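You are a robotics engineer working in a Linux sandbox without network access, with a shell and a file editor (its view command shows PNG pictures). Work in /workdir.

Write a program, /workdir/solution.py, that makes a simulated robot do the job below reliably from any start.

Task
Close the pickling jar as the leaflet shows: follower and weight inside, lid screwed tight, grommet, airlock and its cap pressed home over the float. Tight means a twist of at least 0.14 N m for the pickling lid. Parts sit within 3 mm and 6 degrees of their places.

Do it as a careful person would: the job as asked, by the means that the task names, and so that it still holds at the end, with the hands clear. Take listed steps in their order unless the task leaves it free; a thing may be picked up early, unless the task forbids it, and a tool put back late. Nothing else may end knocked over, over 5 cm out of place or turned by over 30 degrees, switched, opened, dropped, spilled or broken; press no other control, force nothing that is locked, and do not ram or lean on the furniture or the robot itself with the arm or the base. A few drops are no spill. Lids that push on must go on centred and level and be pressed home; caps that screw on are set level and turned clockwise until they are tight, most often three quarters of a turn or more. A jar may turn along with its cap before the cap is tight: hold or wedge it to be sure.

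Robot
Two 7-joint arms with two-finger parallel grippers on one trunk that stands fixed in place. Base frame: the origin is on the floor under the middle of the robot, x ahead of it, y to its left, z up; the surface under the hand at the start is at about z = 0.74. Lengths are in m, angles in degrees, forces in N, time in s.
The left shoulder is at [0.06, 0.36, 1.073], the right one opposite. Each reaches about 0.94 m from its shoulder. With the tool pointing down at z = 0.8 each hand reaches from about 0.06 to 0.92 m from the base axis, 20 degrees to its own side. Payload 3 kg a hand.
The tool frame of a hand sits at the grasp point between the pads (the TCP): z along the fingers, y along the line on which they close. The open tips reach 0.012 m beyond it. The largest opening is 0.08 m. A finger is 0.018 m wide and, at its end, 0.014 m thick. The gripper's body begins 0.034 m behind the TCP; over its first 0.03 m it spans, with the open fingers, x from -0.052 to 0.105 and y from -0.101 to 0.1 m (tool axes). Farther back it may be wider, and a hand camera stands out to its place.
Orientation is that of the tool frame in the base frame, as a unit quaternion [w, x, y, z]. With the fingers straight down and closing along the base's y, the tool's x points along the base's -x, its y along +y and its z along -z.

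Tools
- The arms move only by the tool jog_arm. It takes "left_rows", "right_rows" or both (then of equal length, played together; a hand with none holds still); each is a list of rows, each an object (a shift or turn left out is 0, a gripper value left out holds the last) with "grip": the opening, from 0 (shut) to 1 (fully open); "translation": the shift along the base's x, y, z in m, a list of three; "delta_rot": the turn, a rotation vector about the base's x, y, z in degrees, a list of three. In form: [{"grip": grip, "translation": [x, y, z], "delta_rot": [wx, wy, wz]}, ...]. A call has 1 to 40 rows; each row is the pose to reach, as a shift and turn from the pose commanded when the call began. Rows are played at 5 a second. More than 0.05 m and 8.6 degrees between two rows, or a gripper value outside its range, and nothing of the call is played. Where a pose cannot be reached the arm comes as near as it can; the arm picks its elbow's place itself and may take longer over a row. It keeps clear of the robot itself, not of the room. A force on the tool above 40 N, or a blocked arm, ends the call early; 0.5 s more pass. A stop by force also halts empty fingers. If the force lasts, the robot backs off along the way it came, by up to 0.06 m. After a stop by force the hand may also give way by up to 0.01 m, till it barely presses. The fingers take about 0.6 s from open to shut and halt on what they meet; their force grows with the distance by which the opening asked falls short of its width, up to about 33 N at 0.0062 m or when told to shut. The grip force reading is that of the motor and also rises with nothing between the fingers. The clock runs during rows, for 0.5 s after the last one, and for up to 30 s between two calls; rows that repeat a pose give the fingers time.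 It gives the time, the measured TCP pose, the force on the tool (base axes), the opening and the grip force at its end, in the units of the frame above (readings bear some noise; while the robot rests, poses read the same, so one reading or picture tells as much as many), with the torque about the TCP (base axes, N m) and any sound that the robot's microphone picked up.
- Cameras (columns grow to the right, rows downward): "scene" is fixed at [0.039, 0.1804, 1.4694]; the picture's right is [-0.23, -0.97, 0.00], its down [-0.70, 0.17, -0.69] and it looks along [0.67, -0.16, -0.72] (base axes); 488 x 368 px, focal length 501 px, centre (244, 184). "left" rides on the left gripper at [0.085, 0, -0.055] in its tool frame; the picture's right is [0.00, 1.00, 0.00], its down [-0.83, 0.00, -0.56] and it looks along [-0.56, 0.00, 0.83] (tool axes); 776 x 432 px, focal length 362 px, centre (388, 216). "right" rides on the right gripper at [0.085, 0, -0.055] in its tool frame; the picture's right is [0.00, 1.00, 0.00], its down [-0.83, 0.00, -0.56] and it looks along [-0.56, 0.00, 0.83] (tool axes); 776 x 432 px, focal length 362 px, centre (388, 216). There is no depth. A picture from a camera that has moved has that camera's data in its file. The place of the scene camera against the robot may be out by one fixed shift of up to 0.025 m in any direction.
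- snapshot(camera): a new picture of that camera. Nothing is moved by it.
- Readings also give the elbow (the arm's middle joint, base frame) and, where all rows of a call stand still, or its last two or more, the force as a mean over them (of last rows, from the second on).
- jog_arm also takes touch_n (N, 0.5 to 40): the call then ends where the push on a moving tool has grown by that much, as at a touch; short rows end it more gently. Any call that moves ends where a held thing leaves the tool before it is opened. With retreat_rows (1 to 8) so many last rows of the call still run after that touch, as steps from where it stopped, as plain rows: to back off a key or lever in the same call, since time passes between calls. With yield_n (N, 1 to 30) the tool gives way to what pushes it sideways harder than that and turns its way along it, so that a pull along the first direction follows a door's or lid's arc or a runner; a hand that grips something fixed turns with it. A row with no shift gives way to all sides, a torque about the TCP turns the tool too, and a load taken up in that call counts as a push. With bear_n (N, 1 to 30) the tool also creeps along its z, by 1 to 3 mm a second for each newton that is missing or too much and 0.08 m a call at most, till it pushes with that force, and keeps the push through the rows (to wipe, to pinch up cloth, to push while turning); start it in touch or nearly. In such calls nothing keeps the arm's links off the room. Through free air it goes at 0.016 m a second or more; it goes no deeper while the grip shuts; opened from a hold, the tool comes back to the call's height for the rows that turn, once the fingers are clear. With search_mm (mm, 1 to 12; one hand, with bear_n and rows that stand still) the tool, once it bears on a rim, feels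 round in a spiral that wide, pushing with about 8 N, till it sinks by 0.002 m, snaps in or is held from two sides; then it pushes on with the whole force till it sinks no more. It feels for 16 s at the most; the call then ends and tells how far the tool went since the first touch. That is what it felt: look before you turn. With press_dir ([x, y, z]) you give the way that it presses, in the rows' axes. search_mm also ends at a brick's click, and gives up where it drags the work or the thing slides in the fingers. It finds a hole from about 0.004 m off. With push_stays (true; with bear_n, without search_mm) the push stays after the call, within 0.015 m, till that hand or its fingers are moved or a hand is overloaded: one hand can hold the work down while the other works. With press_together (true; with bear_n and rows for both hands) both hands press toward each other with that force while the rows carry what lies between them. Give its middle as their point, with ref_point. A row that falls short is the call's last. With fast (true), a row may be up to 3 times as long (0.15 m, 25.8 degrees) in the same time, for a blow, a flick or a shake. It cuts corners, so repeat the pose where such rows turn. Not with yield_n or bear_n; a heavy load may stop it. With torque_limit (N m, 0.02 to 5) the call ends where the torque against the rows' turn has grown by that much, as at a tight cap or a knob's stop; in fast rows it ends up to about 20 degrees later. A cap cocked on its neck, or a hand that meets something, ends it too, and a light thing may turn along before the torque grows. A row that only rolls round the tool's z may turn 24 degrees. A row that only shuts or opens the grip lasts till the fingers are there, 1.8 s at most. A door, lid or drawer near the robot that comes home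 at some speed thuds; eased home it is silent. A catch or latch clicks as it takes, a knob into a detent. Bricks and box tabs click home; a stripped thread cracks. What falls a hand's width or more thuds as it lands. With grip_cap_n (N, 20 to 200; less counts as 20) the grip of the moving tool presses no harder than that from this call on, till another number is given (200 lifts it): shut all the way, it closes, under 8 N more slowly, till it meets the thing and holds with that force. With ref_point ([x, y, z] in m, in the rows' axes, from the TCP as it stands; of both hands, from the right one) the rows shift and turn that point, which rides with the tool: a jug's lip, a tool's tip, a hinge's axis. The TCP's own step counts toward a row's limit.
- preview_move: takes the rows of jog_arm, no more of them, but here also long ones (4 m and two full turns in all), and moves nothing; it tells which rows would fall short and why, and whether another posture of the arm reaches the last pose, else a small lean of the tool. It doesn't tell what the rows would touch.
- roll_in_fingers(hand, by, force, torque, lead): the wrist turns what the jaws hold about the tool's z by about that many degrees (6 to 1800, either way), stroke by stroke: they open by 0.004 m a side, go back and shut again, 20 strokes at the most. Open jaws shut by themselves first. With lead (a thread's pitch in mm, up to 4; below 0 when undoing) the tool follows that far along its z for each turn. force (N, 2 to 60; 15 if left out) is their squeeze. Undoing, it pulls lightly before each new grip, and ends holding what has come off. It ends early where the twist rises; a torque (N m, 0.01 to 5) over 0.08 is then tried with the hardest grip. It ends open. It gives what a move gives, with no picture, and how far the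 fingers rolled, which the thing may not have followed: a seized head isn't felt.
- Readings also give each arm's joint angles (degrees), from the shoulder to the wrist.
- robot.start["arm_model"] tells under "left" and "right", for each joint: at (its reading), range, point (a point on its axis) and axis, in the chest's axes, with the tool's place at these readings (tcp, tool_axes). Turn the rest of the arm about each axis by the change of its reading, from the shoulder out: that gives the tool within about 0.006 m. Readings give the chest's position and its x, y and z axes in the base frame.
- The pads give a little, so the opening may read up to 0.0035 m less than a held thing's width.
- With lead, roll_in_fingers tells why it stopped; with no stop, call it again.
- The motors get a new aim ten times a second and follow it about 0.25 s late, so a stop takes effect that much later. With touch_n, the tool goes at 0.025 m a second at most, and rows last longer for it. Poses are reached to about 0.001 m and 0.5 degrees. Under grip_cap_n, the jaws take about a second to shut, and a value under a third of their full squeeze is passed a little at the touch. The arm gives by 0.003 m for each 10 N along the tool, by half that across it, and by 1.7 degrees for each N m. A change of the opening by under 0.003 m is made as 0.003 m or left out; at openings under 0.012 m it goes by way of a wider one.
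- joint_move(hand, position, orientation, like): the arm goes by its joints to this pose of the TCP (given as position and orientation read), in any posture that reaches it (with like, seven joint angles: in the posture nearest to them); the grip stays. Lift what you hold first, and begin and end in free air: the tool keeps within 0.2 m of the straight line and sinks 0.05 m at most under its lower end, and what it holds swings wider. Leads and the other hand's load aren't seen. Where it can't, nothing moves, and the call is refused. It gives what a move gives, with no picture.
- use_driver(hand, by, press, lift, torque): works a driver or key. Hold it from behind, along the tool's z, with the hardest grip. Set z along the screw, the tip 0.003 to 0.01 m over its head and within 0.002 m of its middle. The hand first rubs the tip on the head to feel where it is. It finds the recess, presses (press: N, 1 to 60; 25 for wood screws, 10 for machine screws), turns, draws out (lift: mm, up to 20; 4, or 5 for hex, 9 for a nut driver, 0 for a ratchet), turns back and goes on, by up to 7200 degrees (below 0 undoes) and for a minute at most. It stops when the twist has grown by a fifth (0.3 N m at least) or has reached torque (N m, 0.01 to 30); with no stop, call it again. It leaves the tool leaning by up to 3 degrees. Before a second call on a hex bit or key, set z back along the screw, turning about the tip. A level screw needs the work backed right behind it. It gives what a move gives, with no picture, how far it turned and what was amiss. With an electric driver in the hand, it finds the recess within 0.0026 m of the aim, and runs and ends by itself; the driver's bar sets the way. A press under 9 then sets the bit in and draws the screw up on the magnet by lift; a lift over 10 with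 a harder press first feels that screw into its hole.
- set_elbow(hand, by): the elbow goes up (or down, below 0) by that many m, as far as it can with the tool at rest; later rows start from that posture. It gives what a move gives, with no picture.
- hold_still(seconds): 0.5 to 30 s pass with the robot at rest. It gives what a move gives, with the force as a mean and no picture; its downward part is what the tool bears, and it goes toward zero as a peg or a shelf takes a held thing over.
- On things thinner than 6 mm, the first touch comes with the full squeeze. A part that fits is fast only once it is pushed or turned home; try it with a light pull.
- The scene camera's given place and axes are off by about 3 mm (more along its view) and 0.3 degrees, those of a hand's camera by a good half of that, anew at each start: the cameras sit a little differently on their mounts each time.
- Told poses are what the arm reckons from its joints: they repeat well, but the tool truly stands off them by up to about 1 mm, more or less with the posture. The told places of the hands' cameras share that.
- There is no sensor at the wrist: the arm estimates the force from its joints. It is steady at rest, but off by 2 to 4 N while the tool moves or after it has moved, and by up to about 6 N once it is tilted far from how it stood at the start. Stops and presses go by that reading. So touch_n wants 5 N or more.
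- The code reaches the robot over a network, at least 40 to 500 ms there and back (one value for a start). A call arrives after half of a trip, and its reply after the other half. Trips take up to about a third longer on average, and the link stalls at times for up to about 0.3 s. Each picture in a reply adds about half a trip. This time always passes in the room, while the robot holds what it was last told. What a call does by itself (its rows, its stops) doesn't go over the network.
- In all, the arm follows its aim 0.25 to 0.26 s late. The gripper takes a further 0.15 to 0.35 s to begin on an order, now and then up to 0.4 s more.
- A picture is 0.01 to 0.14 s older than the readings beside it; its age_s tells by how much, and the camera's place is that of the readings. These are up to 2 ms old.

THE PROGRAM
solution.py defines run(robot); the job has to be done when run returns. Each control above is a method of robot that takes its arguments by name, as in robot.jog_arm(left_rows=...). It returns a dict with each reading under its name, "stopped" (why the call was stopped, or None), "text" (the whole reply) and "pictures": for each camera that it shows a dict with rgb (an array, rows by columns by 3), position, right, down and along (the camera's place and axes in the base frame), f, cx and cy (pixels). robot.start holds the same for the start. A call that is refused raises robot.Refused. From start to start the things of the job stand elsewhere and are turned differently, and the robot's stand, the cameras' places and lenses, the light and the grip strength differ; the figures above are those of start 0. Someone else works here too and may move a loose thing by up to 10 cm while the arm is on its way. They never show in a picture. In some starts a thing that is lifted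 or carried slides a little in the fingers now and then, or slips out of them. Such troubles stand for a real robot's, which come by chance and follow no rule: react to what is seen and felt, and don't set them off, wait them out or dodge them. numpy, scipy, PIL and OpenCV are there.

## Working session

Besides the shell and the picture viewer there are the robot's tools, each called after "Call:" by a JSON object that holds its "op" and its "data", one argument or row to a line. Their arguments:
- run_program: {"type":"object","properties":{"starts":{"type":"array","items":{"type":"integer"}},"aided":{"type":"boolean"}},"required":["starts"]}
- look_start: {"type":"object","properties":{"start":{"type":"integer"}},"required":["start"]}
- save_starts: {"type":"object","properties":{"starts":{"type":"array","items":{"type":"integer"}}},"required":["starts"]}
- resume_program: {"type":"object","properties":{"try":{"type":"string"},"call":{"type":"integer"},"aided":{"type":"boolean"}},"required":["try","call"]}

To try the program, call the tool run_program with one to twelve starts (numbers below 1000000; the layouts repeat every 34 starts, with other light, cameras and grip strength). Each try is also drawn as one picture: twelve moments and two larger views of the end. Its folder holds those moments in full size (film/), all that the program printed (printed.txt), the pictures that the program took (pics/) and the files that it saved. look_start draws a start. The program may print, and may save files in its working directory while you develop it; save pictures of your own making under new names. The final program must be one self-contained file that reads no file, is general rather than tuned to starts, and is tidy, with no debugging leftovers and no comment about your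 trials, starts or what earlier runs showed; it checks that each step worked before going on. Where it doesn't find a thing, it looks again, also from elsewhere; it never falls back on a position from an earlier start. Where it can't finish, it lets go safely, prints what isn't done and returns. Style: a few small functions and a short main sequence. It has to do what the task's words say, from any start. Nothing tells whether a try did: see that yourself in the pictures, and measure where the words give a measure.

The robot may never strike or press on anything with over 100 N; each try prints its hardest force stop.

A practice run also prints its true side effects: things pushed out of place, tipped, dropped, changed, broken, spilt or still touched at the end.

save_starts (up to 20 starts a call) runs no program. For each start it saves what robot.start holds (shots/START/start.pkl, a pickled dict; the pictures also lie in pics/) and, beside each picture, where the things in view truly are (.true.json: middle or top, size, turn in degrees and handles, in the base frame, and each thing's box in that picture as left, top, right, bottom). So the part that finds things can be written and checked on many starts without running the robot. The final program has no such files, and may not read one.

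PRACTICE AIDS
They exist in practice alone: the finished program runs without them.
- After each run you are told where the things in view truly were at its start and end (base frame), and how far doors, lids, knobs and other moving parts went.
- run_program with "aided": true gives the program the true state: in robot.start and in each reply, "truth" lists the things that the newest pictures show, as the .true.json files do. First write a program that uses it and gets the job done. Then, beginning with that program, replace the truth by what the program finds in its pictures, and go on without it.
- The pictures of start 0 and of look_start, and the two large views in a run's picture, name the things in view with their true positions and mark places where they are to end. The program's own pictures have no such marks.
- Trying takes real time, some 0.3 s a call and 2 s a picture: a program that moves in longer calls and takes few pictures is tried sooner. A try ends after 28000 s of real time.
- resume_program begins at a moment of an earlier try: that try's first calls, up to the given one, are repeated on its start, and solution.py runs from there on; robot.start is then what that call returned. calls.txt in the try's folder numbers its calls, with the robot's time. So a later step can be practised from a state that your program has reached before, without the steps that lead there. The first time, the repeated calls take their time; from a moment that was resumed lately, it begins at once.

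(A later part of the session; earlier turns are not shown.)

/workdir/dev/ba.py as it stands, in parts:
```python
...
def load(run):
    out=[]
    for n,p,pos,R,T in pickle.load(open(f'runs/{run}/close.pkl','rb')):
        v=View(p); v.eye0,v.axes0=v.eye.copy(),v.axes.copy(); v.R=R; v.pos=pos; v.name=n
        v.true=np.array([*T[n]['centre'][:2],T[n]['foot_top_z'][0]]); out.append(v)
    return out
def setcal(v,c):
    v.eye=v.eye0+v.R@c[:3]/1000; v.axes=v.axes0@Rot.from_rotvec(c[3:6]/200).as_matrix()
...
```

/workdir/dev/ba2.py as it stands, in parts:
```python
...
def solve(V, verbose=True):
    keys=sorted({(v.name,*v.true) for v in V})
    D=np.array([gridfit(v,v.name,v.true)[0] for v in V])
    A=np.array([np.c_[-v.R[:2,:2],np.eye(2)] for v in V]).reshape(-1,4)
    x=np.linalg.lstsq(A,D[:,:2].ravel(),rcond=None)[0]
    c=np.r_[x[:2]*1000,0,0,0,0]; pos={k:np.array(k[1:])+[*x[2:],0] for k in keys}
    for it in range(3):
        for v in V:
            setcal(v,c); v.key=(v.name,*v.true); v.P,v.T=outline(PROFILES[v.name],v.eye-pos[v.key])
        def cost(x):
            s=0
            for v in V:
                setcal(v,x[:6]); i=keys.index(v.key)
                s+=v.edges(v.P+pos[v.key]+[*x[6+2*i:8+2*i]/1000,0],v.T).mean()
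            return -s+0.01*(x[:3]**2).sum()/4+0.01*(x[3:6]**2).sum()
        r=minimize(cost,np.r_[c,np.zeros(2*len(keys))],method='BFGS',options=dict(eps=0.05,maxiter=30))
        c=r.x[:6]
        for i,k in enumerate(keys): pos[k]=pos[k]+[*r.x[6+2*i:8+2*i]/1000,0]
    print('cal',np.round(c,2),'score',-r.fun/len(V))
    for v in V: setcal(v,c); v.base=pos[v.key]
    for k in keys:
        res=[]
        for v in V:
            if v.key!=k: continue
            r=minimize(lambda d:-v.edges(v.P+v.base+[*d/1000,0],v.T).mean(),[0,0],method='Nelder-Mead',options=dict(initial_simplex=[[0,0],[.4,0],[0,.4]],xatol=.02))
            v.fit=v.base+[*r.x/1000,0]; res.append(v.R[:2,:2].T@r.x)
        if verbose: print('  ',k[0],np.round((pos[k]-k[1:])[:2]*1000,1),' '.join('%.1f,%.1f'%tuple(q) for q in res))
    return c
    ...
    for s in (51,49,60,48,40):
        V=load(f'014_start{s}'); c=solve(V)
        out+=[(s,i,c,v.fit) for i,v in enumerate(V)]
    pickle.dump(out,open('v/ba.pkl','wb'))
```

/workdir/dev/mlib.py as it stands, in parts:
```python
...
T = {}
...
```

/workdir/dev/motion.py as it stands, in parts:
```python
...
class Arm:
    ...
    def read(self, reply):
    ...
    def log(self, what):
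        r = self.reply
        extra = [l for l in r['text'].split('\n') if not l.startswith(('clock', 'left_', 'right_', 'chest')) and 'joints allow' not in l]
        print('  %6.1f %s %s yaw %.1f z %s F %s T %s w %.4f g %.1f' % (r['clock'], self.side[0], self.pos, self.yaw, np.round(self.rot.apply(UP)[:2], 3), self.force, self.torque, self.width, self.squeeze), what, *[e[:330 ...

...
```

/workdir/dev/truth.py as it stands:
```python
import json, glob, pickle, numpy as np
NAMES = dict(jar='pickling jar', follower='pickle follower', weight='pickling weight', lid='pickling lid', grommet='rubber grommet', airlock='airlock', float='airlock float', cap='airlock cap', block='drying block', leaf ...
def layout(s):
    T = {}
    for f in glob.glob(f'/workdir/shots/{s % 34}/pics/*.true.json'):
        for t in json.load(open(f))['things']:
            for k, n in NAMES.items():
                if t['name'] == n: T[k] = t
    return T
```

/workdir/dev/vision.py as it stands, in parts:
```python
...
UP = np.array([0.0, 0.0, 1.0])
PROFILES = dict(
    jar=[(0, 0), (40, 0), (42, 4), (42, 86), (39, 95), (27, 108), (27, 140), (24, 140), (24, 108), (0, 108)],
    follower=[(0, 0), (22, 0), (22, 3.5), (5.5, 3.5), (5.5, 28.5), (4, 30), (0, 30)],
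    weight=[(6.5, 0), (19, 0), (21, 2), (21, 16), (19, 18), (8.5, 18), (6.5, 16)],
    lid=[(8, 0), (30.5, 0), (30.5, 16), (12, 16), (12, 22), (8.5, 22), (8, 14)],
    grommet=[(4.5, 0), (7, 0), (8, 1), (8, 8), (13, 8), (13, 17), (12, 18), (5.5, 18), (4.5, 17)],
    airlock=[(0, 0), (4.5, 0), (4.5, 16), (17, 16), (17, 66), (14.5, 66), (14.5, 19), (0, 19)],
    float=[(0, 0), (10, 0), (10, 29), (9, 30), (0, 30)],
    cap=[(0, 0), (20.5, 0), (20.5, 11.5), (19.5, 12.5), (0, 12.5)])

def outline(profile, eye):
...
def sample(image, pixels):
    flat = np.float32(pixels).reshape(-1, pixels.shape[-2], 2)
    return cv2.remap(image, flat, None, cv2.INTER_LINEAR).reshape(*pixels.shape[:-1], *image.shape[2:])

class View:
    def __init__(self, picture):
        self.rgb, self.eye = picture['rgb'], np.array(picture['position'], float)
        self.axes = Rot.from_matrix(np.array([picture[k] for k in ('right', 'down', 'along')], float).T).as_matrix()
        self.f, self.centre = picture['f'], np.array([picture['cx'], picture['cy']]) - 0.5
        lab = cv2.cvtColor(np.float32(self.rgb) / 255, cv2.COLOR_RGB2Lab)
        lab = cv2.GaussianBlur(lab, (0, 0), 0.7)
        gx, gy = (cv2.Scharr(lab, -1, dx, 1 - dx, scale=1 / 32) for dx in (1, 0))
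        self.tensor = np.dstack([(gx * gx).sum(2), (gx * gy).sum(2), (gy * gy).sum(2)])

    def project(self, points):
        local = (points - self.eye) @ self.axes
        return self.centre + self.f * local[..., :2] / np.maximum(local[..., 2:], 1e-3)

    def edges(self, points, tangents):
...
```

View /workdir/v/a.png

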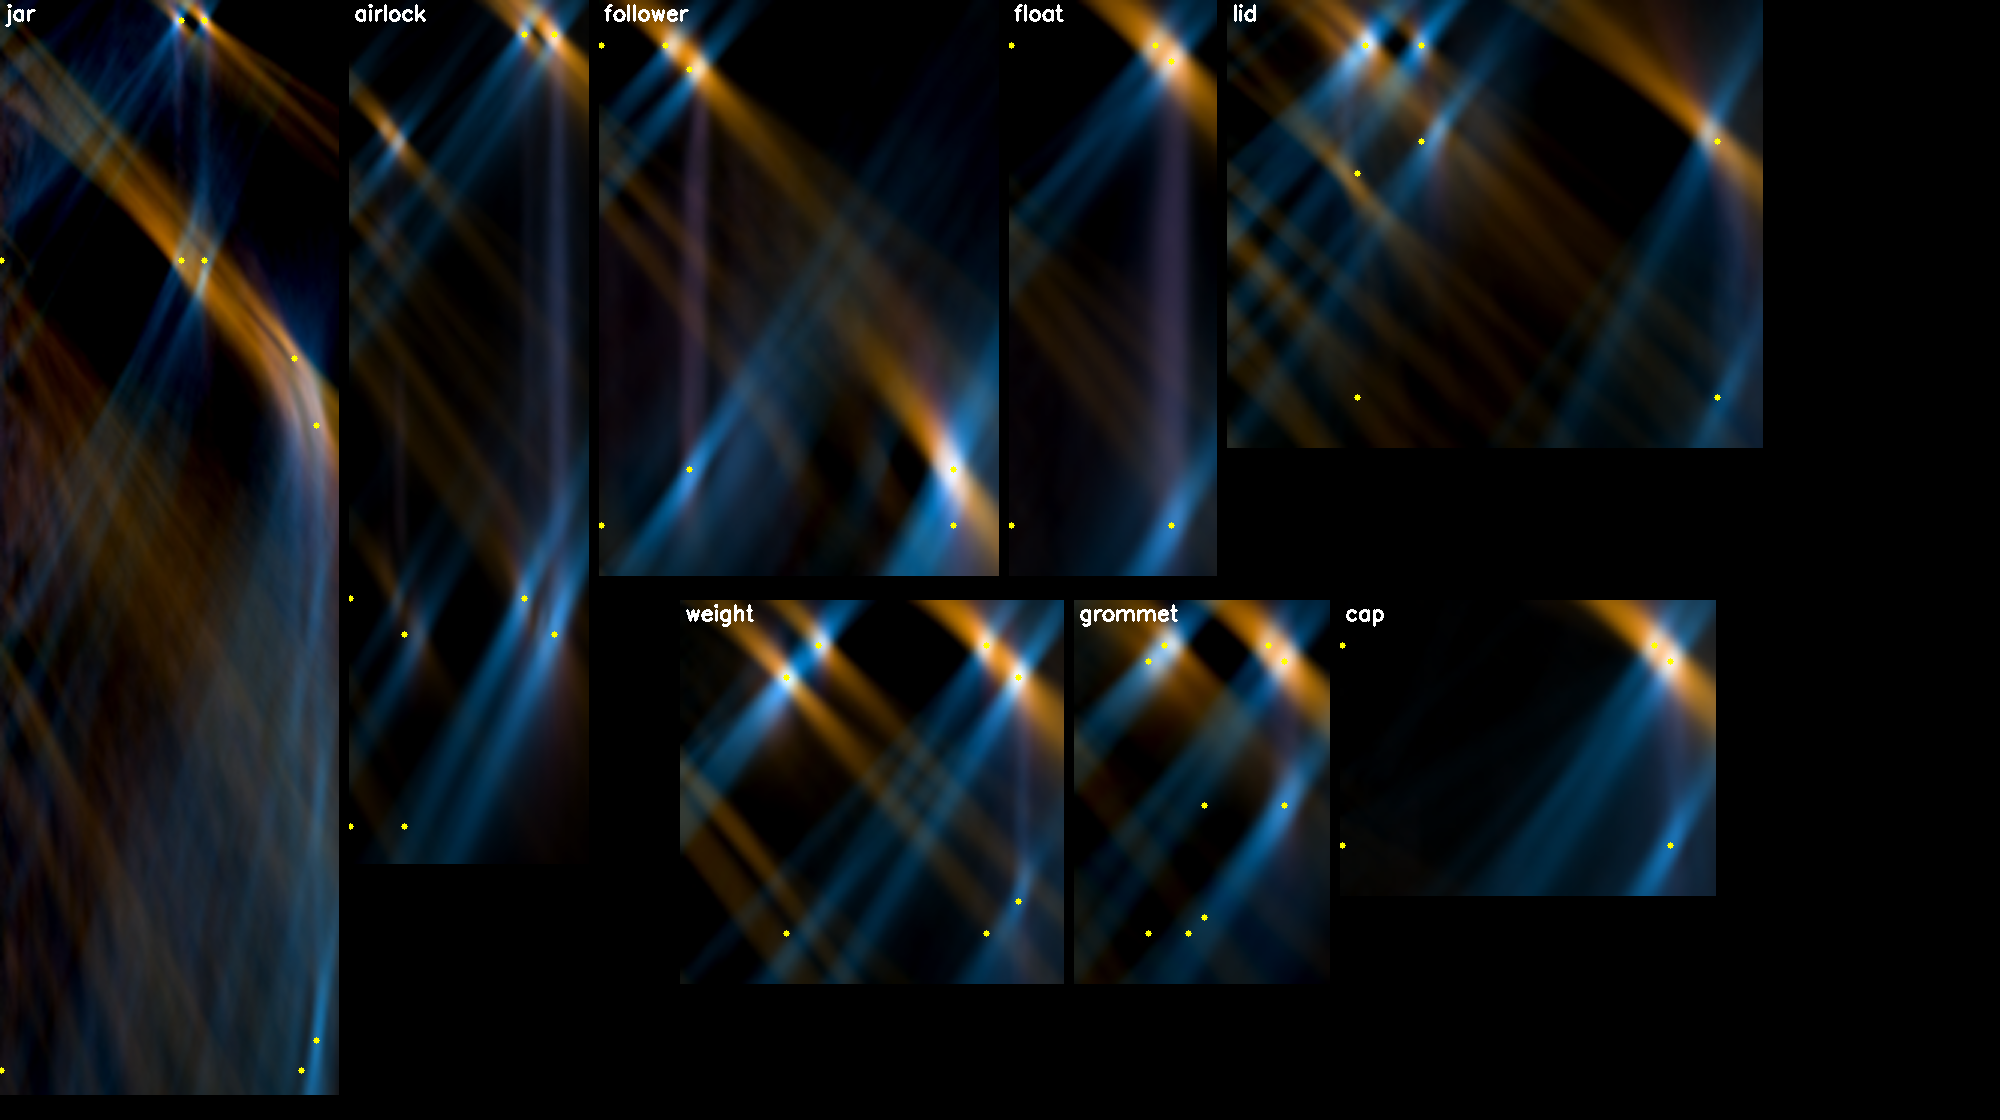

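```bash
cd /workdir; python3 - <<'EOF'
import re
s=open('dev/vision.py').read()
new='''PROFILES = dict(
    jar=[(0, 0), (42, 2), (42, 89), (40.5, 93), (38.4, 96.6), (33, 101.5), (27, 105.5), (27.1, 140), (23.7, 140), (23.7, 108), (0, 108)],
    follower=[(0, 0), (21, 0), (22, 3.2), (6, 3.2), (6, 28.5), (4.5, 30), (0, 30)],
    weight=[(6.7, 0), (19, 0), (21, 2), (21, 16), (19, 18), (8.7, 18), (6.7, 16)],
    lid=[(8, 0), (30.7, 0), (30, 16.3), (12.2, 16.3), (12, 22.1), (8.7, 22.1), (8, 14)],
    grommet=[(4.5, 0), (7, 0), (8, 1), (8, 8), (13, 8), (13, 17), (12, 18), (6, 18), (4.5, 16.5)],
    airlock=[(0, 0), (4.5, 0), (4.5, 16.2), (17, 16.2), (17, 66), (14.5, 66), (14.5, 19), (4, 19), (4, 57), (3, 58), (0, 58)],
    float=[(0, 0), (10, 0), (10, 29), (9, 30), (0, 30)],
    cap=[(0, 0), (20.5, 0), (20.5, 11.5), (19.5, 12.5), (0, 12.5)])
'''
s=re.sub(r'PROFILES = dict\(.*?\]\)\n',new,s,flags=re.S,count=1)
open('dev/vision.py','w').write(s)
EOF
cat > dev/col.py <<'EOF'
import sys, pickle, glob; sys.path.insert(0,'dev')
from vision import *
from truth import layout
import matplotlib
EOF
python3 dev/col.py 2>&1 | tail -1
cat > dev/col.py <<'EOF'
import sys, pickle, glob; sys.path.insert(0,'dev')
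from vision import *
from truth import layout
def views():
    for f in sorted(glob.glob('runs/*/survey.pkl')):
        s=int(f.split('start')[1].split('/')[0])
        for p in pickle.load(open(f,'rb'))[1:]: yield s,p
    for s in range(34):
        for c in ('left','right'): yield s,pickle.load(open(f'shots/{s}/start.pkl','rb'))['pictures'][c]
S={}; tabs=[]
for s,p in views():
    v=View(p); T=layout(s); im=np.log(np.float32(v.rgb)+8)
    g=np.stack(np.meshgrid(np.arange(.35,.9,.01),np.arange(-.15,.22,.01),[.74]),-1).reshape(-1,3); uv=v.project(g)
    ok=(uv[:,0]>0)&(uv[:,0]<775)&(uv[:,1]>0)&(uv[:,1]<310)
    if ok.sum()<300: continue
    c=sample(im,uv[ok][None])[0]; pur=(c[:,2]-c[:,1]>0.12)
    tab=np.median(c[pur],0); tabs.append(tab)
    def add(n,P):
        uv=v.project(P); ok=(uv[:,0]>0)&(uv[:,0]<775)&(uv[:,1]>0)&(uv[:,1]<310)
        if ok.all():
            q=sample(im,uv[None])[0]-tab; S.setdefault(n,[]).append(np.c_[q[:,0]-q[:,1],q[:,2]-q[:,1],q.mean(1)])
    q=c[pur][::10]-tab; S.setdefault('table',[]).append(np.c_[q[:,0]-q[:,1],q[:,2]-q[:,1],q.mean(1)])
    a=np.linspace(0,6.28,20)
    for n,r,z in [('follower',.010,.004),('weight',.014,.018),('lid',.02,.016),('grommet',.009,.018),('airlock',.008,.055),('float',.004,.028),('cap',.012,.012),('jar',.015,.1),('block',.026,.02)]:
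        if n in T: add(n,np.c_[r*np.cos(a),r*np.sin(a),0*a+z]+[*T[n]['centre'][:2],.74])
    R=Rot.from_euler('z',T['leaflet']['yaw']+180,degrees=True)
    add('leaflet',R.apply(np.c_[np.linspace(-.19,.19,20),0*a+.085,0*a+.02])+[*T['leaflet']['centre'][:2],.74])
t=np.array(tabs); print('table',np.percentile(np.c_[t[:,0]-t[:,1],t[:,2]-t[:,1],t.mean(1)],[0,50,100],axis=0).round(2).T.tolist())
C=np.full((800,2000,3),255,np.uint8)
col=dict(follower=(0,0,0),weight=(200,200,0),lid=(100,80,0),grommet=(0,128,255),airlock=(255,150,100),float=(0,220,220),cap=(0,0,255),jar=(255,0,255),block=(40,80,120),leaflet=(0,200,0),table=(160,90,130))
for n,q in S.items():
    q=np.vstack(q); print(n,len(q),np.percentile(q,[10,50,90],axis=0).round(2).T.tolist())
    for u,w,l in q[:3000]:
        cv2.circle(C,(int(400+u*300),int(150-w*300)),1,col[n],-1); cv2.circle(C,(int(1400+u*300),int(400-l*300)),1,col[n],-1)
cv2.imwrite('v/a.png',C)
EOF
python3 dev/col.py
```

```text
ModuleNotFoundError: No module named 'matplotlib'
table [[0.03, 0.1, 0.18], [0.14, 0.21, 0.31], [4.52, 4.8, 5.02]]
table 12563 [[-0.01, -0.0, 0.01], [-0.02, 0.0, 0.02], [-0.2, -0.0, 0.09]]
follower 1720 [[-0.1, -0.09, -0.08], [-0.24, -0.23, -0.22], [0.02, 0.39, 0.54]]
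weight 1520 [[-0.62, -0.56, -0.28], [-0.23, -0.22, -0.2], [-0.02, 0.05, 0.39]]
lid 1720 [[-0.48, -0.39, -0.29], [-0.18, -0.16, -0.15], [-0.47, -0.33, -0.12]]
grommet 1340 [[0.38, 0.52, 0.56], [-0.78, -0.71, -0.39], [-0.2, -0.04, 0.06]]
cap 1080 [[0.62, 0.81, 1.0], [-0.34, -0.28, -0.24], [-0.32, -0.16, 0.03]]
jar 1320 [[-0.02, 0.1, 0.64], [-0.13, -0.05, 0.38], [-0.53, -0.13, 0.16]]
airlock 940 [[-0.21, -0.17, -0.13], [-0.19, -0.17, -0.14], [0.13, 0.27, 0.48]]
float 1380 [[0.04, 0.08, 0.1], [-1.59, -1.37, -0.91], [0.03, 0.12, 0.33]]
block 860 [[-0.16, 0.11, 0.14], [-0.48, -0.42, -0.17], [-0.35, -0.15, 0.21]]
leaflet 40 [[-0.1, -0.08, -0.07], [-0.27, -0.25, -0.24], [0.17, 0.46, 0.52]]
```

View /workdir/v/a.png

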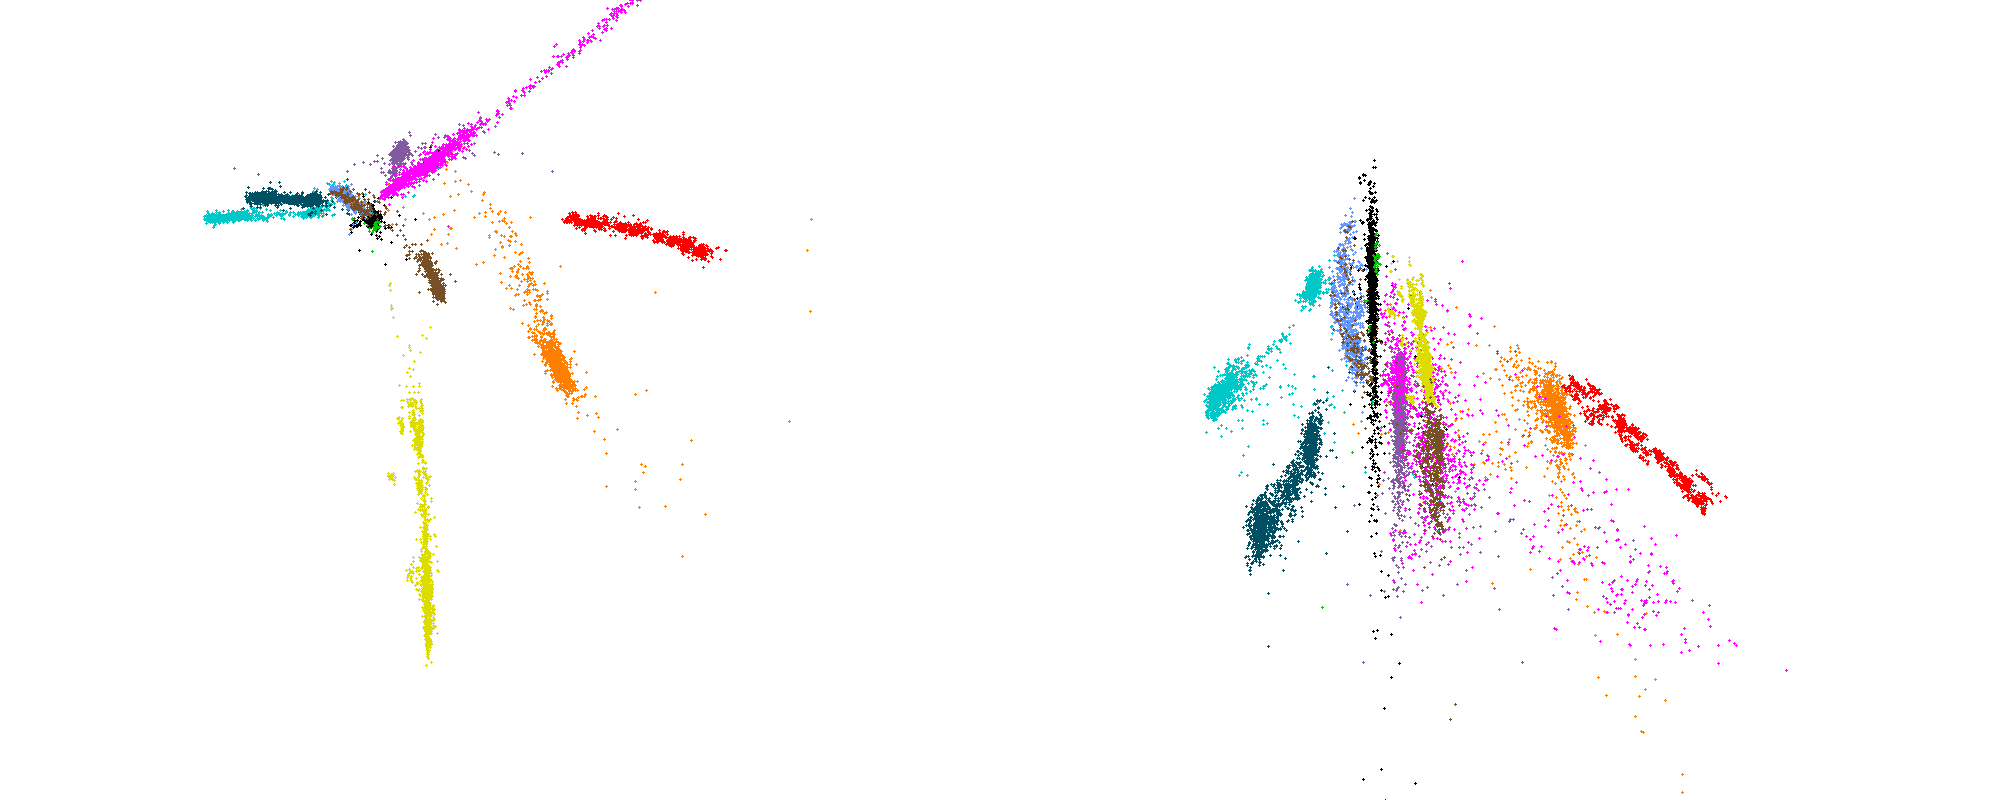

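```bash
cd /workdir; python3 dev/ba2.py | grep cal; cat > dev/dz.py <<'EOF'
import sys, pickle; sys.path.insert(0,'dev')
from ba import *
B=pickle.load(open('v/ba.pkl','rb')); acc={}
for s in (51,49,60,48,40):
    V=load(f'014_start{s}'); line={}
    for (_,i,c,fit) in [b for b in B if b[0]==s]:
        v=V[i]; setcal(v,c); n=v.name
        H=np.array(PROFILES[n])[:,1].max()/1000
        if v.pos[2]-fit[2]-H>0.07: continue
        P,Tn=outline(PROFILES[n],v.eye-fit); ray=fit+P.mean(0)-v.eye; ray/=-ray[2]
        A=np.array([[1,0,0],[0,1,0],-ray*3])/1000
        r=minimize(lambda d:-v.edges(P+fit+d@A,Tn).mean(),[0,0,0],method='Nelder-Mead',options=dict(initial_simplex=np.vstack([np.zeros(3),0.4*np.eye(3)]),xatol=.01))
        line.setdefault(n,[]).append(r.x[2]*3)
    print(s,' | '.join(f'{n[:4]} {np.mean(z):.2f}±{np.std(z):.2f}' for n,z in line.items()))
EOF
python3 dev/dz.py
```

```text
cal [ 0.66 -0.69  0.64  0.41  0.44 -1.18] score 1.1986397203448589
cal [ 0.82  0.48  2.2  -0.08 -0.15 -0.59] score 1.0837072248793649
cal [ 0.29  0.35 -0.84  0.14  0.44 -0.07] score 1.2645984711906544
cal [ 0.51  1.    0.48 -0.5   0.17 -0.04] score 1.233918179753297
cal [-0.9  -1.02  2.75  0.24  0.44 -0.25] score 1.1804005497066021
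51 jar -0.42±0.21 | foll -0.46±0.45 | weig 0.04±0.16 | lid 0.31±0.06 | grom 0.12±0.43 | airl -0.28±0.34 | floa 0.89±0.77 | cap 0.09±0.27
49 jar -0.05±0.56 | foll -0.55±0.78 | lid -0.46±1.30 | grom 0.76±0.66 | airl -0.05±0.38 | floa 1.05±0.43 | cap 0.22±0.33
60 jar 0.06±0.19 | foll -1.05±0.06 | weig 0.15±0.41 | grom 0.38±0.35 | airl -0.17±0.14 | floa 0.60±0.36 | cap 0.27±0.00
48 jar -0.51±0.38 | foll -1.31±0.70 | weig 0.03±0.27 | lid -0.18±0.31 | airl 0.10±0.19 | floa 0.56±0.83 | cap 0.38±0.47
40 jar -0.08±0.10 | foll -0.47±0.54 | lid 0.24±0.11 | grom 0.66±0.57 | airl -0.22±0.25 | cap -0.10±0.36
```

```bash
cd /workdir; mkdir -p src; cat > src/1_facts.py <<'EOF'
"""Close the pickling jar: follower, weight, lid, grommet, airlock, float and cap, in the leaflet's order."""
from collections import namedtuple

import cv2
import numpy as np
from scipy.optimize import minimize
from scipy.spatial.transform import Rotation as Rot

TABLE = 0.74
TRAVEL = 1.03
UP = np.array([0.0, 0.0, 1.0])

# Every part is a solid of revolution. All lengths here are in mm.
# profile: (radius, height) corners; colour: ranges of hue, saturation and brightness against the table;
# grip: (width, height of the pads' middle); rest, seat: height of its foot over the table, loose and in place.
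Part = namedtuple('Part', 'profile colour grip rest seat')
PARTS = dict(
    jar=Part([(0, 0), (42, 2), (42, 89), (40.5, 93), (38.4, 96.6), (33, 101.5), (27, 105.5), (27.05, 140),
              (23.65, 140), (23.65, 108), (0, 108)], ((20, 52), (0.13, 9), (-9, 9)), (54, 131), 0, 0),
    follower=Part([(0, 0), (21, 0), (21.85, 3.2), (6, 3.2), (6, 28.5), (4.5, 30), (0, 30)],
                  ((-180, 180), (0, 0.06), (0.05, 9)), (12, 28), 0, 108),
    weight=Part([(6.7, 0), (19, 0), (21, 2), (21, 16), (19, 18), (8.7, 18), (6.7, 16)],
                ((172, 195), (0.13, 9), (-9, 9)), (42, 19), 0, 111.3),
    lid=Part([(8, 0), (30.7, 0), (30, 16.3), (12.2, 16.3), (12, 22.1), (8.7, 22.1), (8, 14)],
             ((152, 174), (0.13, 9), (-9, 0.1)), (62, 12), 0, 127),
    grommet=Part([(4.5, 0), (7, 0), (8, 1), (8, 8), (13.05, 8), (13.05, 17), (12, 18), (6, 18), (4.5, 16.5)],
                 ((-52, -22), (0.42, 9), (-9, 9)), (26, 19), 0, 141),
    airlock=Part([(0, 0), (4.5, 0), (4.5, 16.2), (17, 16.2), (17, 66), (14.5, 66), (14.5, 19), (4, 19), (4, 57),
                  (3, 58), (0, 58)], ((115, 170), (0.045, 0.22), (0, 9)), (34, 54), 4, 143),
    float=Part([(0, 0), (10.08, 0), (10.08, 29), (9, 30), (0, 30)],
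               ((-100, -65), (0.45, 9), (-9, 9)), (20, 32), 0, 174),
    cap=Part([(0, 0), (20.5, 0), (20.5, 11.5), (19.5, 12.5), (0, 12.5)],
             ((-18, 12), (0.45, 9), (-9, 9)), (41, 11), 0, 200))
TABLE_COLOUR = ((55, 85), (0.17, 0.34), (-9, 9))
PAPER_COLOUR = ((-180, 180), (0, 0.08), (-0.1, 9))
LEAFLET_WIDTH, LEAFLET_HEIGHT, LEAFLET_LEAN = 0.42, 0.265, 30

# The stretch of table that is searched, as a grid of cells.
CELL = 0.003
GRID = np.stack(np.meshgrid(np.arange(0.18, 1.06, CELL), np.arange(-0.5, 0.5, CELL), indexing='ij'), -1)


class Trouble(Exception):
    """A step did not work."""


def size(name):
    """A part's radius and height in m."""
    return np.max(PARTS[name].profile, 0) / 1000


EOF
cat > src/2_seeing.py <<'EOF'
# ---------------------------------------------------------------- seeing

def sample(image, pixels):
    """The image's values at an array of (column, row) places; zero outside it."""
    flat = np.float32(pixels).reshape(-1, pixels.shape[-2], 2)
    return cv2.remap(image, flat, None, cv2.INTER_LINEAR).reshape(*pixels.shape[:-1], *image.shape[2:])


class View:
    """A hand camera's picture, with its colours and edges."""

    def __init__(self, picture, correction=0.0):
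        self.eye = np.array(picture['position'], float) + correction
        self.axes = np.array([picture[key] for key in ('right', 'down', 'along')], float).T
        self.focal, self.centre = picture['f'], np.array([picture['cx'], picture['cy']]) - 0.5
        rgb = cv2.GaussianBlur(np.float32(picture['rgb']), (0, 0), 0.7)
        lab = cv2.cvtColor(rgb / 255, cv2.COLOR_RGB2Lab)
        gx, gy = (cv2.Scharr(lab, -1, dx, 1 - dx, scale=1 / 32) for dx in (1, 0))
        self.gradients = np.dstack([(gx * gx).sum(2), (gx * gy).sum(2), (gy * gy).sum(2)])
        # The purple table serves as the reference for white balance and brightness.
        r, g, b = np.moveaxis(np.log(rgb + 8), -1, 0)
        tones = np.dstack([r - g, b - g, (r + g + b) / 3])
        purple = (b - g > 0.1) & (r - g > 0) & (b - r > 0.04)
        table = np.median(tones[purple], 0) if purple.mean() > 0.03 else np.array([0.1, 0.21, 4.8])
        u, v, self.light = np.moveaxis(tones - table + [0.09, 0.23, 0], -1, 0)
        self.hue, self.saturation = np.degrees(np.arctan2(v, u)), np.hypot(u, v)
        self.open = np.ones(g.shape, np.float32)

    def project(self, points):
        local = (points - self.eye) @ self.axes
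        return self.centre + self.focal * local[..., :2] / np.maximum(local[..., 2:], 1e-3)

    def mask(self, colour):
        (h0, h1), (s0, s1), (l0, l1) = colour
        return self.open * (((self.hue - h0) % 360 <= h1 - h0) & (s0 <= self.saturation) & (self.saturation <= s1)
                            & (l0 <= self.light) & (self.light <= l1))

    def plan(self, image, height):
        """The image as it lies on the search grid at this height."""
        return sample(image, self.project(np.dstack([GRID, np.full(GRID.shape[:2], height)])))

    def edges(self, points, tangents):
        """How clearly an edge runs through each point along its tangent."""
        at = self.project(points)
        way = self.project(points + 1e-4 * tangents) - at
        u, v = np.moveaxis(way / (np.linalg.norm(way, axis=-1, keepdims=True) + 1e-9), -1, 0)
        xx, xy, yy = np.moveaxis(sample(self.gradients, at), -1, 0)
        across = np.maximum(v * v * xx - 2 * u * v * xy + u * u * yy, 0)
        return np.log1p(across / (1 + 4 * np.maximum(xx + yy - across, 0))) / 2


def share(views, colour, height):
    """Per grid cell: the share of the views that show this colour there, and how many see the cell."""
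    seen = sum(view.plan(view.open, height) for view in views)
    return sum(view.plan(view.mask(colour), height) for view in views) / np.maximum(seen, 1), seen


def ring_mean(image, inner, outer):
    k = np.arange(-int(outer / CELL) - 1, int(outer / CELL) + 2) * CELL
    radius = np.hypot(k, k[:, None])
    kernel = np.float32((inner <= radius) & (radius <= outer))
    return cv2.filter2D(image, -1, kernel / kernel.sum())


def spot(name, views, allowed=True):
    """Where a loose part's colour fills a disc of its size best, and how well."""
    radius, height = size(name)
    colour, _ = share(views, PARTS[name].colour, TABLE + (0.003 if name == 'follower' else 0.75 * height))
    score = ring_mean(colour, 0, 0.85 * radius) - 1.5 * ring_mean(colour, radius + 0.006, radius + 0.016)
    score = cv2.GaussianBlur(score, (0, 0), 1) * allowed
    return GRID[np.unravel_index(score.argmax(), score.shape)], score.max()


def find_leaflet(views):
    """The middle of the leaflet's lower edge, the way that it faces, and how well that fits."""
    paper, table = share(views, PAPER_COLOUR, TABLE)[0], share(views, TABLE_COLOUR, TABLE)[0]
    k = np.arange(-85, 86) * CELL
    best = (None, None, -1)
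    for angle in np.radians(np.arange(0, 360, 2)):
        ahead = k[:, None] * np.cos(angle) + k * np.sin(angle)
        aside = abs(k[:, None] * np.sin(angle) - k * np.cos(angle)) - LEAFLET_WIDTH / 2
        strip = abs(ahead + 0.012) < 0.012
        zones = (paper, strip & (aside < 0)), (table, (abs(ahead - 0.012) < 0.012) & (aside < 0)), \
            (1 - paper, strip & (abs(aside - 0.015) < 0.015))
        score = np.prod([cv2.filter2D(image, -1, np.float32(zone) / zone.sum()) for image, zone in zones], 0)
        if score.max() > best[2]:
            best = GRID[np.unravel_index(score.argmax(), score.shape)], np.array([np.cos(angle), np.sin(angle)]), score.max()
    return best


EOF
cat > dev/t_spot.py <<'EOF'
import sys, pickle, glob, time; sys.path.insert(0,'dev')
for f in ('1_facts','2_seeing'): exec(open(f'src/{f}.py').read())
from truth import layout
for f in sorted(glob.glob('runs/*/survey.pkl')):
    s=int(f.split('start')[1].split('/')[0]); T=layout(s); t0=time.time()
    V=[View(p) for p in pickle.load(open(f,'rb'))[1:]]
    for v in V: v.open[315:,:300]=0; v.open[315:,476:]=0
    c,n,sc=find_leaflet(V); yaw=np.radians(T['leaflet']['yaw']+270); nt=np.array([np.cos(yaw),np.sin(yaw)])
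    d=c-T['leaflet']['centre'][:2]
    line=f'{s} leaf {d@nt*1000:.0f},{(d@[-nt[1],nt[0]])*1000:.0f} {np.degrees(np.arcsin(n@[-nt[1],nt[0]])):.0f}° {sc:.2f}'
    allowed=~(((GRID-c)@n<0.005)&(abs((GRID-c)@[-n[1],n[0]])<0.23))
    for k in PARTS:
        p,sc=spot(k,V,allowed); p2,s2=spot(k,V,allowed&(np.linalg.norm(GRID-p,axis=-1)>0.045))
        line+=f' | {k[:3]} {np.linalg.norm(p-T[k]["centre"][:2])*1000:.0f} {sc:.2f}/{s2:.2f}'
    print(line,'%.1fs'%(time.time()-t0))
EOF
python3 dev/t_spot.py
```

```text
34 leaf 94,1 1° 0.67 | jar 9 0.74/0.03 | fol 5 0.82/0.43 | wei 1 0.90/0.01 | lid 2 0.94/0.15 | gro 1 0.83/0.00 | air 3 0.75/0.46 | flo 1 0.84/0.00 | cap 1 0.97/0.07 4.3s
42 leaf 98,-0 1° 0.72 | jar 18 0.69/0.13 | fol 4 0.83/0.66 | wei 3 0.85/0.01 | lid 2 0.94/0.12 | gro 2 0.85/0.00 | air 4 0.69/0.29 | flo 1 0.85/0.00 | cap 3 0.97/0.08 4.4s
58 leaf 94,82 1° 0.62 | jar 12 0.66/0.12 | fol 2 0.76/0.43 | wei 1 0.91/0.00 | lid 4 0.93/0.14 | gro 1 0.88/0.00 | air 2 0.72/0.32 | flo 1 0.80/0.00 | cap 3 0.97/0.08 4.5s
40 leaf 94,-4 -1° 0.78 | jar 12 0.68/0.20 | fol 3 0.87/0.33 | wei 0 0.94/0.01 | lid 5 0.94/0.15 | gro 0 0.86/0.00 | air 1 0.70/0.45 | flo 3 0.76/0.00 | cap 1 0.98/0.07 4.3s
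48 leaf 97,-1 -0° 0.74 | jar 7 0.68/0.09 | fol 1 0.84/0.42 | wei 2 0.86/0.04 | lid 1 0.93/0.11 | gro 2 0.70/0.00 | air 1 0.70/0.44 | flo 1 0.84/0.00 | cap 2 0.97/0.07 4.2s
49 leaf 91,-0 1° 0.72 | jar 9 0.76/0.02 | fol 3 0.85/0.61 | wei 6 0.64/0.02 | lid 5 0.94/0.11 | gro 4 0.83/0.13 | air 4 0.73/0.45 | flo 2 0.85/0.00 | cap 3 0.95/0.07 4.4s
51 leaf 94,0 1° 0.72 | jar 3 0.78/0.02 | fol 3 0.88/0.51 | wei 1 0.87/0.02 | lid 1 0.89/0.16 | gro 1 0.88/0.00 | air 3 0.63/0.39 | flo 3 0.87/0.00 | cap 1 0.97/0.06 4.3s
60 leaf 98,-2 0° 0.74 | jar 9 0.66/0.17 | fol 2 0.92/0.56 | wei 1 0.88/0.07 | lid 4 0.95/0.14 | gro 2 0.85/0.00 | air 2 0.65/0.34 | flo 1 0.87/0.00 | cap 2 0.97/0.07 4.3s
```

```bash
cd /workdir; python3 - <<'EOF'
import pickle
for s in (0,7):
    d=pickle.load(open(f'shots/{s}/start.pkl','rb'))
    print([k for k in d]); print(d['arm_model']['left']); print(d['chest position'],d['chest axes'])
EOF
grep -n "heard\|bear\|torque_limit" runs/011_start17/printed.txt | cut -c1-330 | head -20; grep -n "heard" runs/012_start17/printed.txt | cut -c1-420
```

```text
['stopped', 'text', 'clock', 'left_position', 'left_orientation', 'left_force', 'left_wrist_torque', 'left_width', 'left_grasp_force', 'left_joint angles', 'left_elbow', 'right_position', 'right_orientation', 'right_force', 'right_wrist_torque', 'right_width', 'right_grasp_force', 'right_joint angles', 'right_elbow', 'chest position', 'chest axes', 'pictures', 'arm_model']
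{'at': [5.32, -3.59, 6.72, 114.03, 0.45, 69.57, 11.92], 'range': [[-164.0, 164.0], [-99.0, 99.0], [-164.0, 164.0], [6.0, 174.0], [-164.0, 164.0], [-33.0, 179.0], [-209.0, 119.0]], 'point': [[0.06, 0.36, 0.0], [0.06, 0.36, 0.0], [0.0403, 0.3618, 0.3154], [0.1208, 0.3446, 0.3205], [0.501, 0.2641, 0.2635], [0.501, 0.2641, 0.2635], [0.587, 0.246, 0.1564]], 'axis': [[0.0, 0.0, -1.0], [0.0927, 0.9957, 0.0], [0.0623, -0.0058, -0.998], [0.2084, 0.978, 0.0073], [-0.9168, 0.1927, 0.3497], [0.2057, 0.9786, 0.0], [0.0006, -0.0002, 1.0]], 'slides': [False, False, False, False, False, False, False], 'tcp': [0.587, 0.246, 0.0564], 'tool_axes': [[-1.0, -0.0009, 0.0006], [-0.0009, 1.0, 0.0002], [-0.0006, 0.0002, -1.0]]}
[0.0, -0.0001, 1.0729] [[1.0, -0.0002, 0.0], [0.0002, 1.0, 0.0], [0.0, 0.0, 1.0]]
['stopped', 'text', 'clock', 'left_position', 'left_orientation', 'left_force', 'left_wrist_torque', 'left_width', 'left_grasp_force', 'left_joint angles', 'left_elbow', 'right_position', 'right_orientation', 'right_force', 'right_wrist_torque', 'right_width', 'right_grasp_force', 'right_joint angles', 'right_elbow', 'chest position', 'chest axes', 'pictures', 'arm_model']
{'at': [5.34, -2.64, 2.66, 113.7, 0.22, 68.88, 7.94], 'range': [[-164.0, 164.0], [-99.0, 99.0], [-164.0, 164.0], [6.0, 174.0], [-164.0, 164.0], [-33.0, 179.0], [-209.0, 119.0]], 'point': [[0.06, 0.36, 0.0], [0.06, 0.36, 0.0], [0.0455, 0.3614, 0.3157], [0.1271, 0.3499, 0.3195], [0.5114, 0.296, 0.2584], [0.5114, 0.296, 0.2584], [0.5986, 0.2837, 0.1515]], 'axis': [[0.0, 0.0, -1.0], [0.093, 0.9957, 0.0], [0.0458, -0.0043, -0.9989], [0.1391, 0.9903, 0.0021], [-0.9242, 0.1291, 0.3594], [0.1378, 0.9905, -0.0015], [-0.0008, 0.0016, 1.0]], 'slides': [False, False, False, False, False, False, False], 'tcp': [0.5987, 0.2836, 0.0515],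 'tool_axes': [[-1.0, -0.0003, -0.0008], [-0.0003, 1.0, -0.0016], [0.0008, -0.0016, -1.0]]}
[-0.0, -0.0001, 1.0729] [[1.0, -0.0002, 0.0], [0.0002, 1.0, 0.0], [0.0, 0.0, 1.0]]
9:   150.3 l [0.596  0.1188 0.8824] yaw 51.2 z [0.    0.004] F [-2.5  1.5 19.5] T [0.3  0.15 0.21] w 0.0612 g 30.8 {'bear_n': 20, 'torque_limit': 0.3}
12:   151.9 l [0.5978 0.118  0.8815] yaw 36.3 z [0.008 0.007] F [ 1.7  1.2 17.1] T [0.09 0.06 0.4 ] w 0.0612 g 30.9 {'bear_n': 20, 'torque_limit': 0.3}
15:   153.6 l [0.5975 0.1177 0.881 ] yaw 21.3 z [0.01  0.002] F [ 2.8  1.3 19.7] T [0.14 0.12 0.4 ] w 0.0612 g 30.8 {'bear_n': 20, 'torque_limit': 0.3}
18:   155.3 l [0.5973 0.1175 0.8804] yaw 6.5 z [0.014 0.003] F [ 1.5 -1.5 19. ] T [0.27 0.22 0.44] w 0.0612 g 30.5 {'bear_n': 20, 'torque_limit': 0.3}
21:   157.0 l [0.5983 0.1174 0.8805] yaw -8.6 z [ 0.014 -0.001] F [ 0.5  0.6 21.2] T [-0.02  0.14  0.49] w 0.0612 g 30.3 {'bear_n': 20, 'torque_limit': 0.3}
24:   158.9 l [0.5973 0.1165 0.8803] yaw -23.5 z [ 0.015 -0.005] F [ 2.8 -1.6 21. ] T [-0.25  0.33  0.56] w 0.0612 g 30.5 {'bear_n': 20, 'torque_limit': 0.3}
27:   160.6 l [0.5977 0.1166 0.8803] yaw -38.8 z [ 0.013 -0.011] F [ 3.6 -2.8 17.6] T [-0.07  0.23  0.48] w 0.0612 g 31.0 {'bear_n': 20, 'torque_limit': 0.3}
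30:   162.3 l [0.5971 0.1164 0.8804] yaw -53.7 z [ 0.012 -0.013] F [-0.8 -1.9 21.1] T [-0.2   0.46  0.34] w 0.0612 g 31.3 {'bear_n': 20, 'torque_limit': 0.3}
33:   164.4 l [0.5967 0.1163 0.8804] yaw -68.6 z [ 0.007 -0.007] F [ 2.1 -1.9 19.5] T [-0.06  0.58  0.41] w 0.0612 g 30.8 {'bear_n': 20, 'torque_limit': 0.3}
36:   166.1 l [0.5961 0.1162 0.8803] yaw -83.9 z [ 0.003 -0.008] F [ 0.3 -3.7 20. ] T [0.1  0.65 0.38] w 0.0612 g 31.4 {'bear_n': 20, 'torque_limit': 0.3}
39:   167.8 l [0.5963 0.1169 0.8804] yaw -98.8 z [ 0.002 -0.006] F [ 0.7  0.  20.1] T [0.21 0.6  0.34] w 0.0612 g 30.3 {'bear_n': 20, 'torque_limit': 0.3}
42:   169.4 l [0.5968 0.1174 0.8802] yaw -113.7 z [ 0.007 -0.01 ] F [ 0.2  0.1 19.5] T [0.07 0.54 0.49] w 0.0612 g 30.2 {'bear_n': 20, 'torque_limit': 0.3}
45:   171.1 l [0.5971 0.1172 0.88  ] yaw -128.6 z [ 0.011 -0.008] F [ 1.8 -0.4 19.7] T [0.06 0.23 0.48] w 0.0612 g 30.8 {'bear_n': 20, 'torque_limit': 0.3}
48:   172.8 l [0.5968 0.1175 0.8799] yaw -143.6 z [ 0.01  -0.011] F [ 0.   0.5 20.3] T [0.03 0.1  0.56] w 0.0612 g 30.7 {'bear_n': 20, 'torque_limit': 0.3}
51:   174.5 l [0.5966 0.1171 0.8799] yaw -158.6 z [ 0.008 -0.013] F [ 0.1  0.4 20.8] T [-0.09  0.17  0.62] w 0.0612 g 30.8 {'bear_n': 20, 'torque_limit': 0.3}
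54:   176.2 l [0.5967 0.117  0.8798] yaw -173.6 z [ 0.005 -0.016] F [-2.3  1.1 22.7] T [-0.17  0.09  0.34] w 0.0612 g 30.6 {'bear_n': 20, 'torque_limit': 0.3}
95:   250.8 l [0.5958 0.116  0.9422] yaw -24.4 z [ 0.004 -0.001] F [-1.   2.1 19.9] T [0.24 0.06 0.07] w 0.0340 g 19.5 {'bear_n': 20} heard: snap
98:   252.5 l [0.5958 0.1164 0.9403] yaw -24.4 z [ 0.008 -0.002] F [-2.8  3.8 25.3] T [0.07 0.03 0.16] w 0.0340 g 18.6 {'bear_n': 25} heard: snap
183:   311.1 l [0.5965 0.1154 0.9529] yaw -24.5 z [0.013 0.003] F [-0.8  3.8 19.4] T [0.02 0.15 0.08] w 0.0405 g 18.4 {'bear_n': 20} heard: snap, pop
186:   312.8 l [0.5965 0.1156 0.9474] yaw -24.5 z [ 0.012 -0.001] F [-0.8  3.2 19.9] T [-0.07  0.1   0.17] w 0.0408 g 19.1 {'bear_n': 25} heard: snap
```

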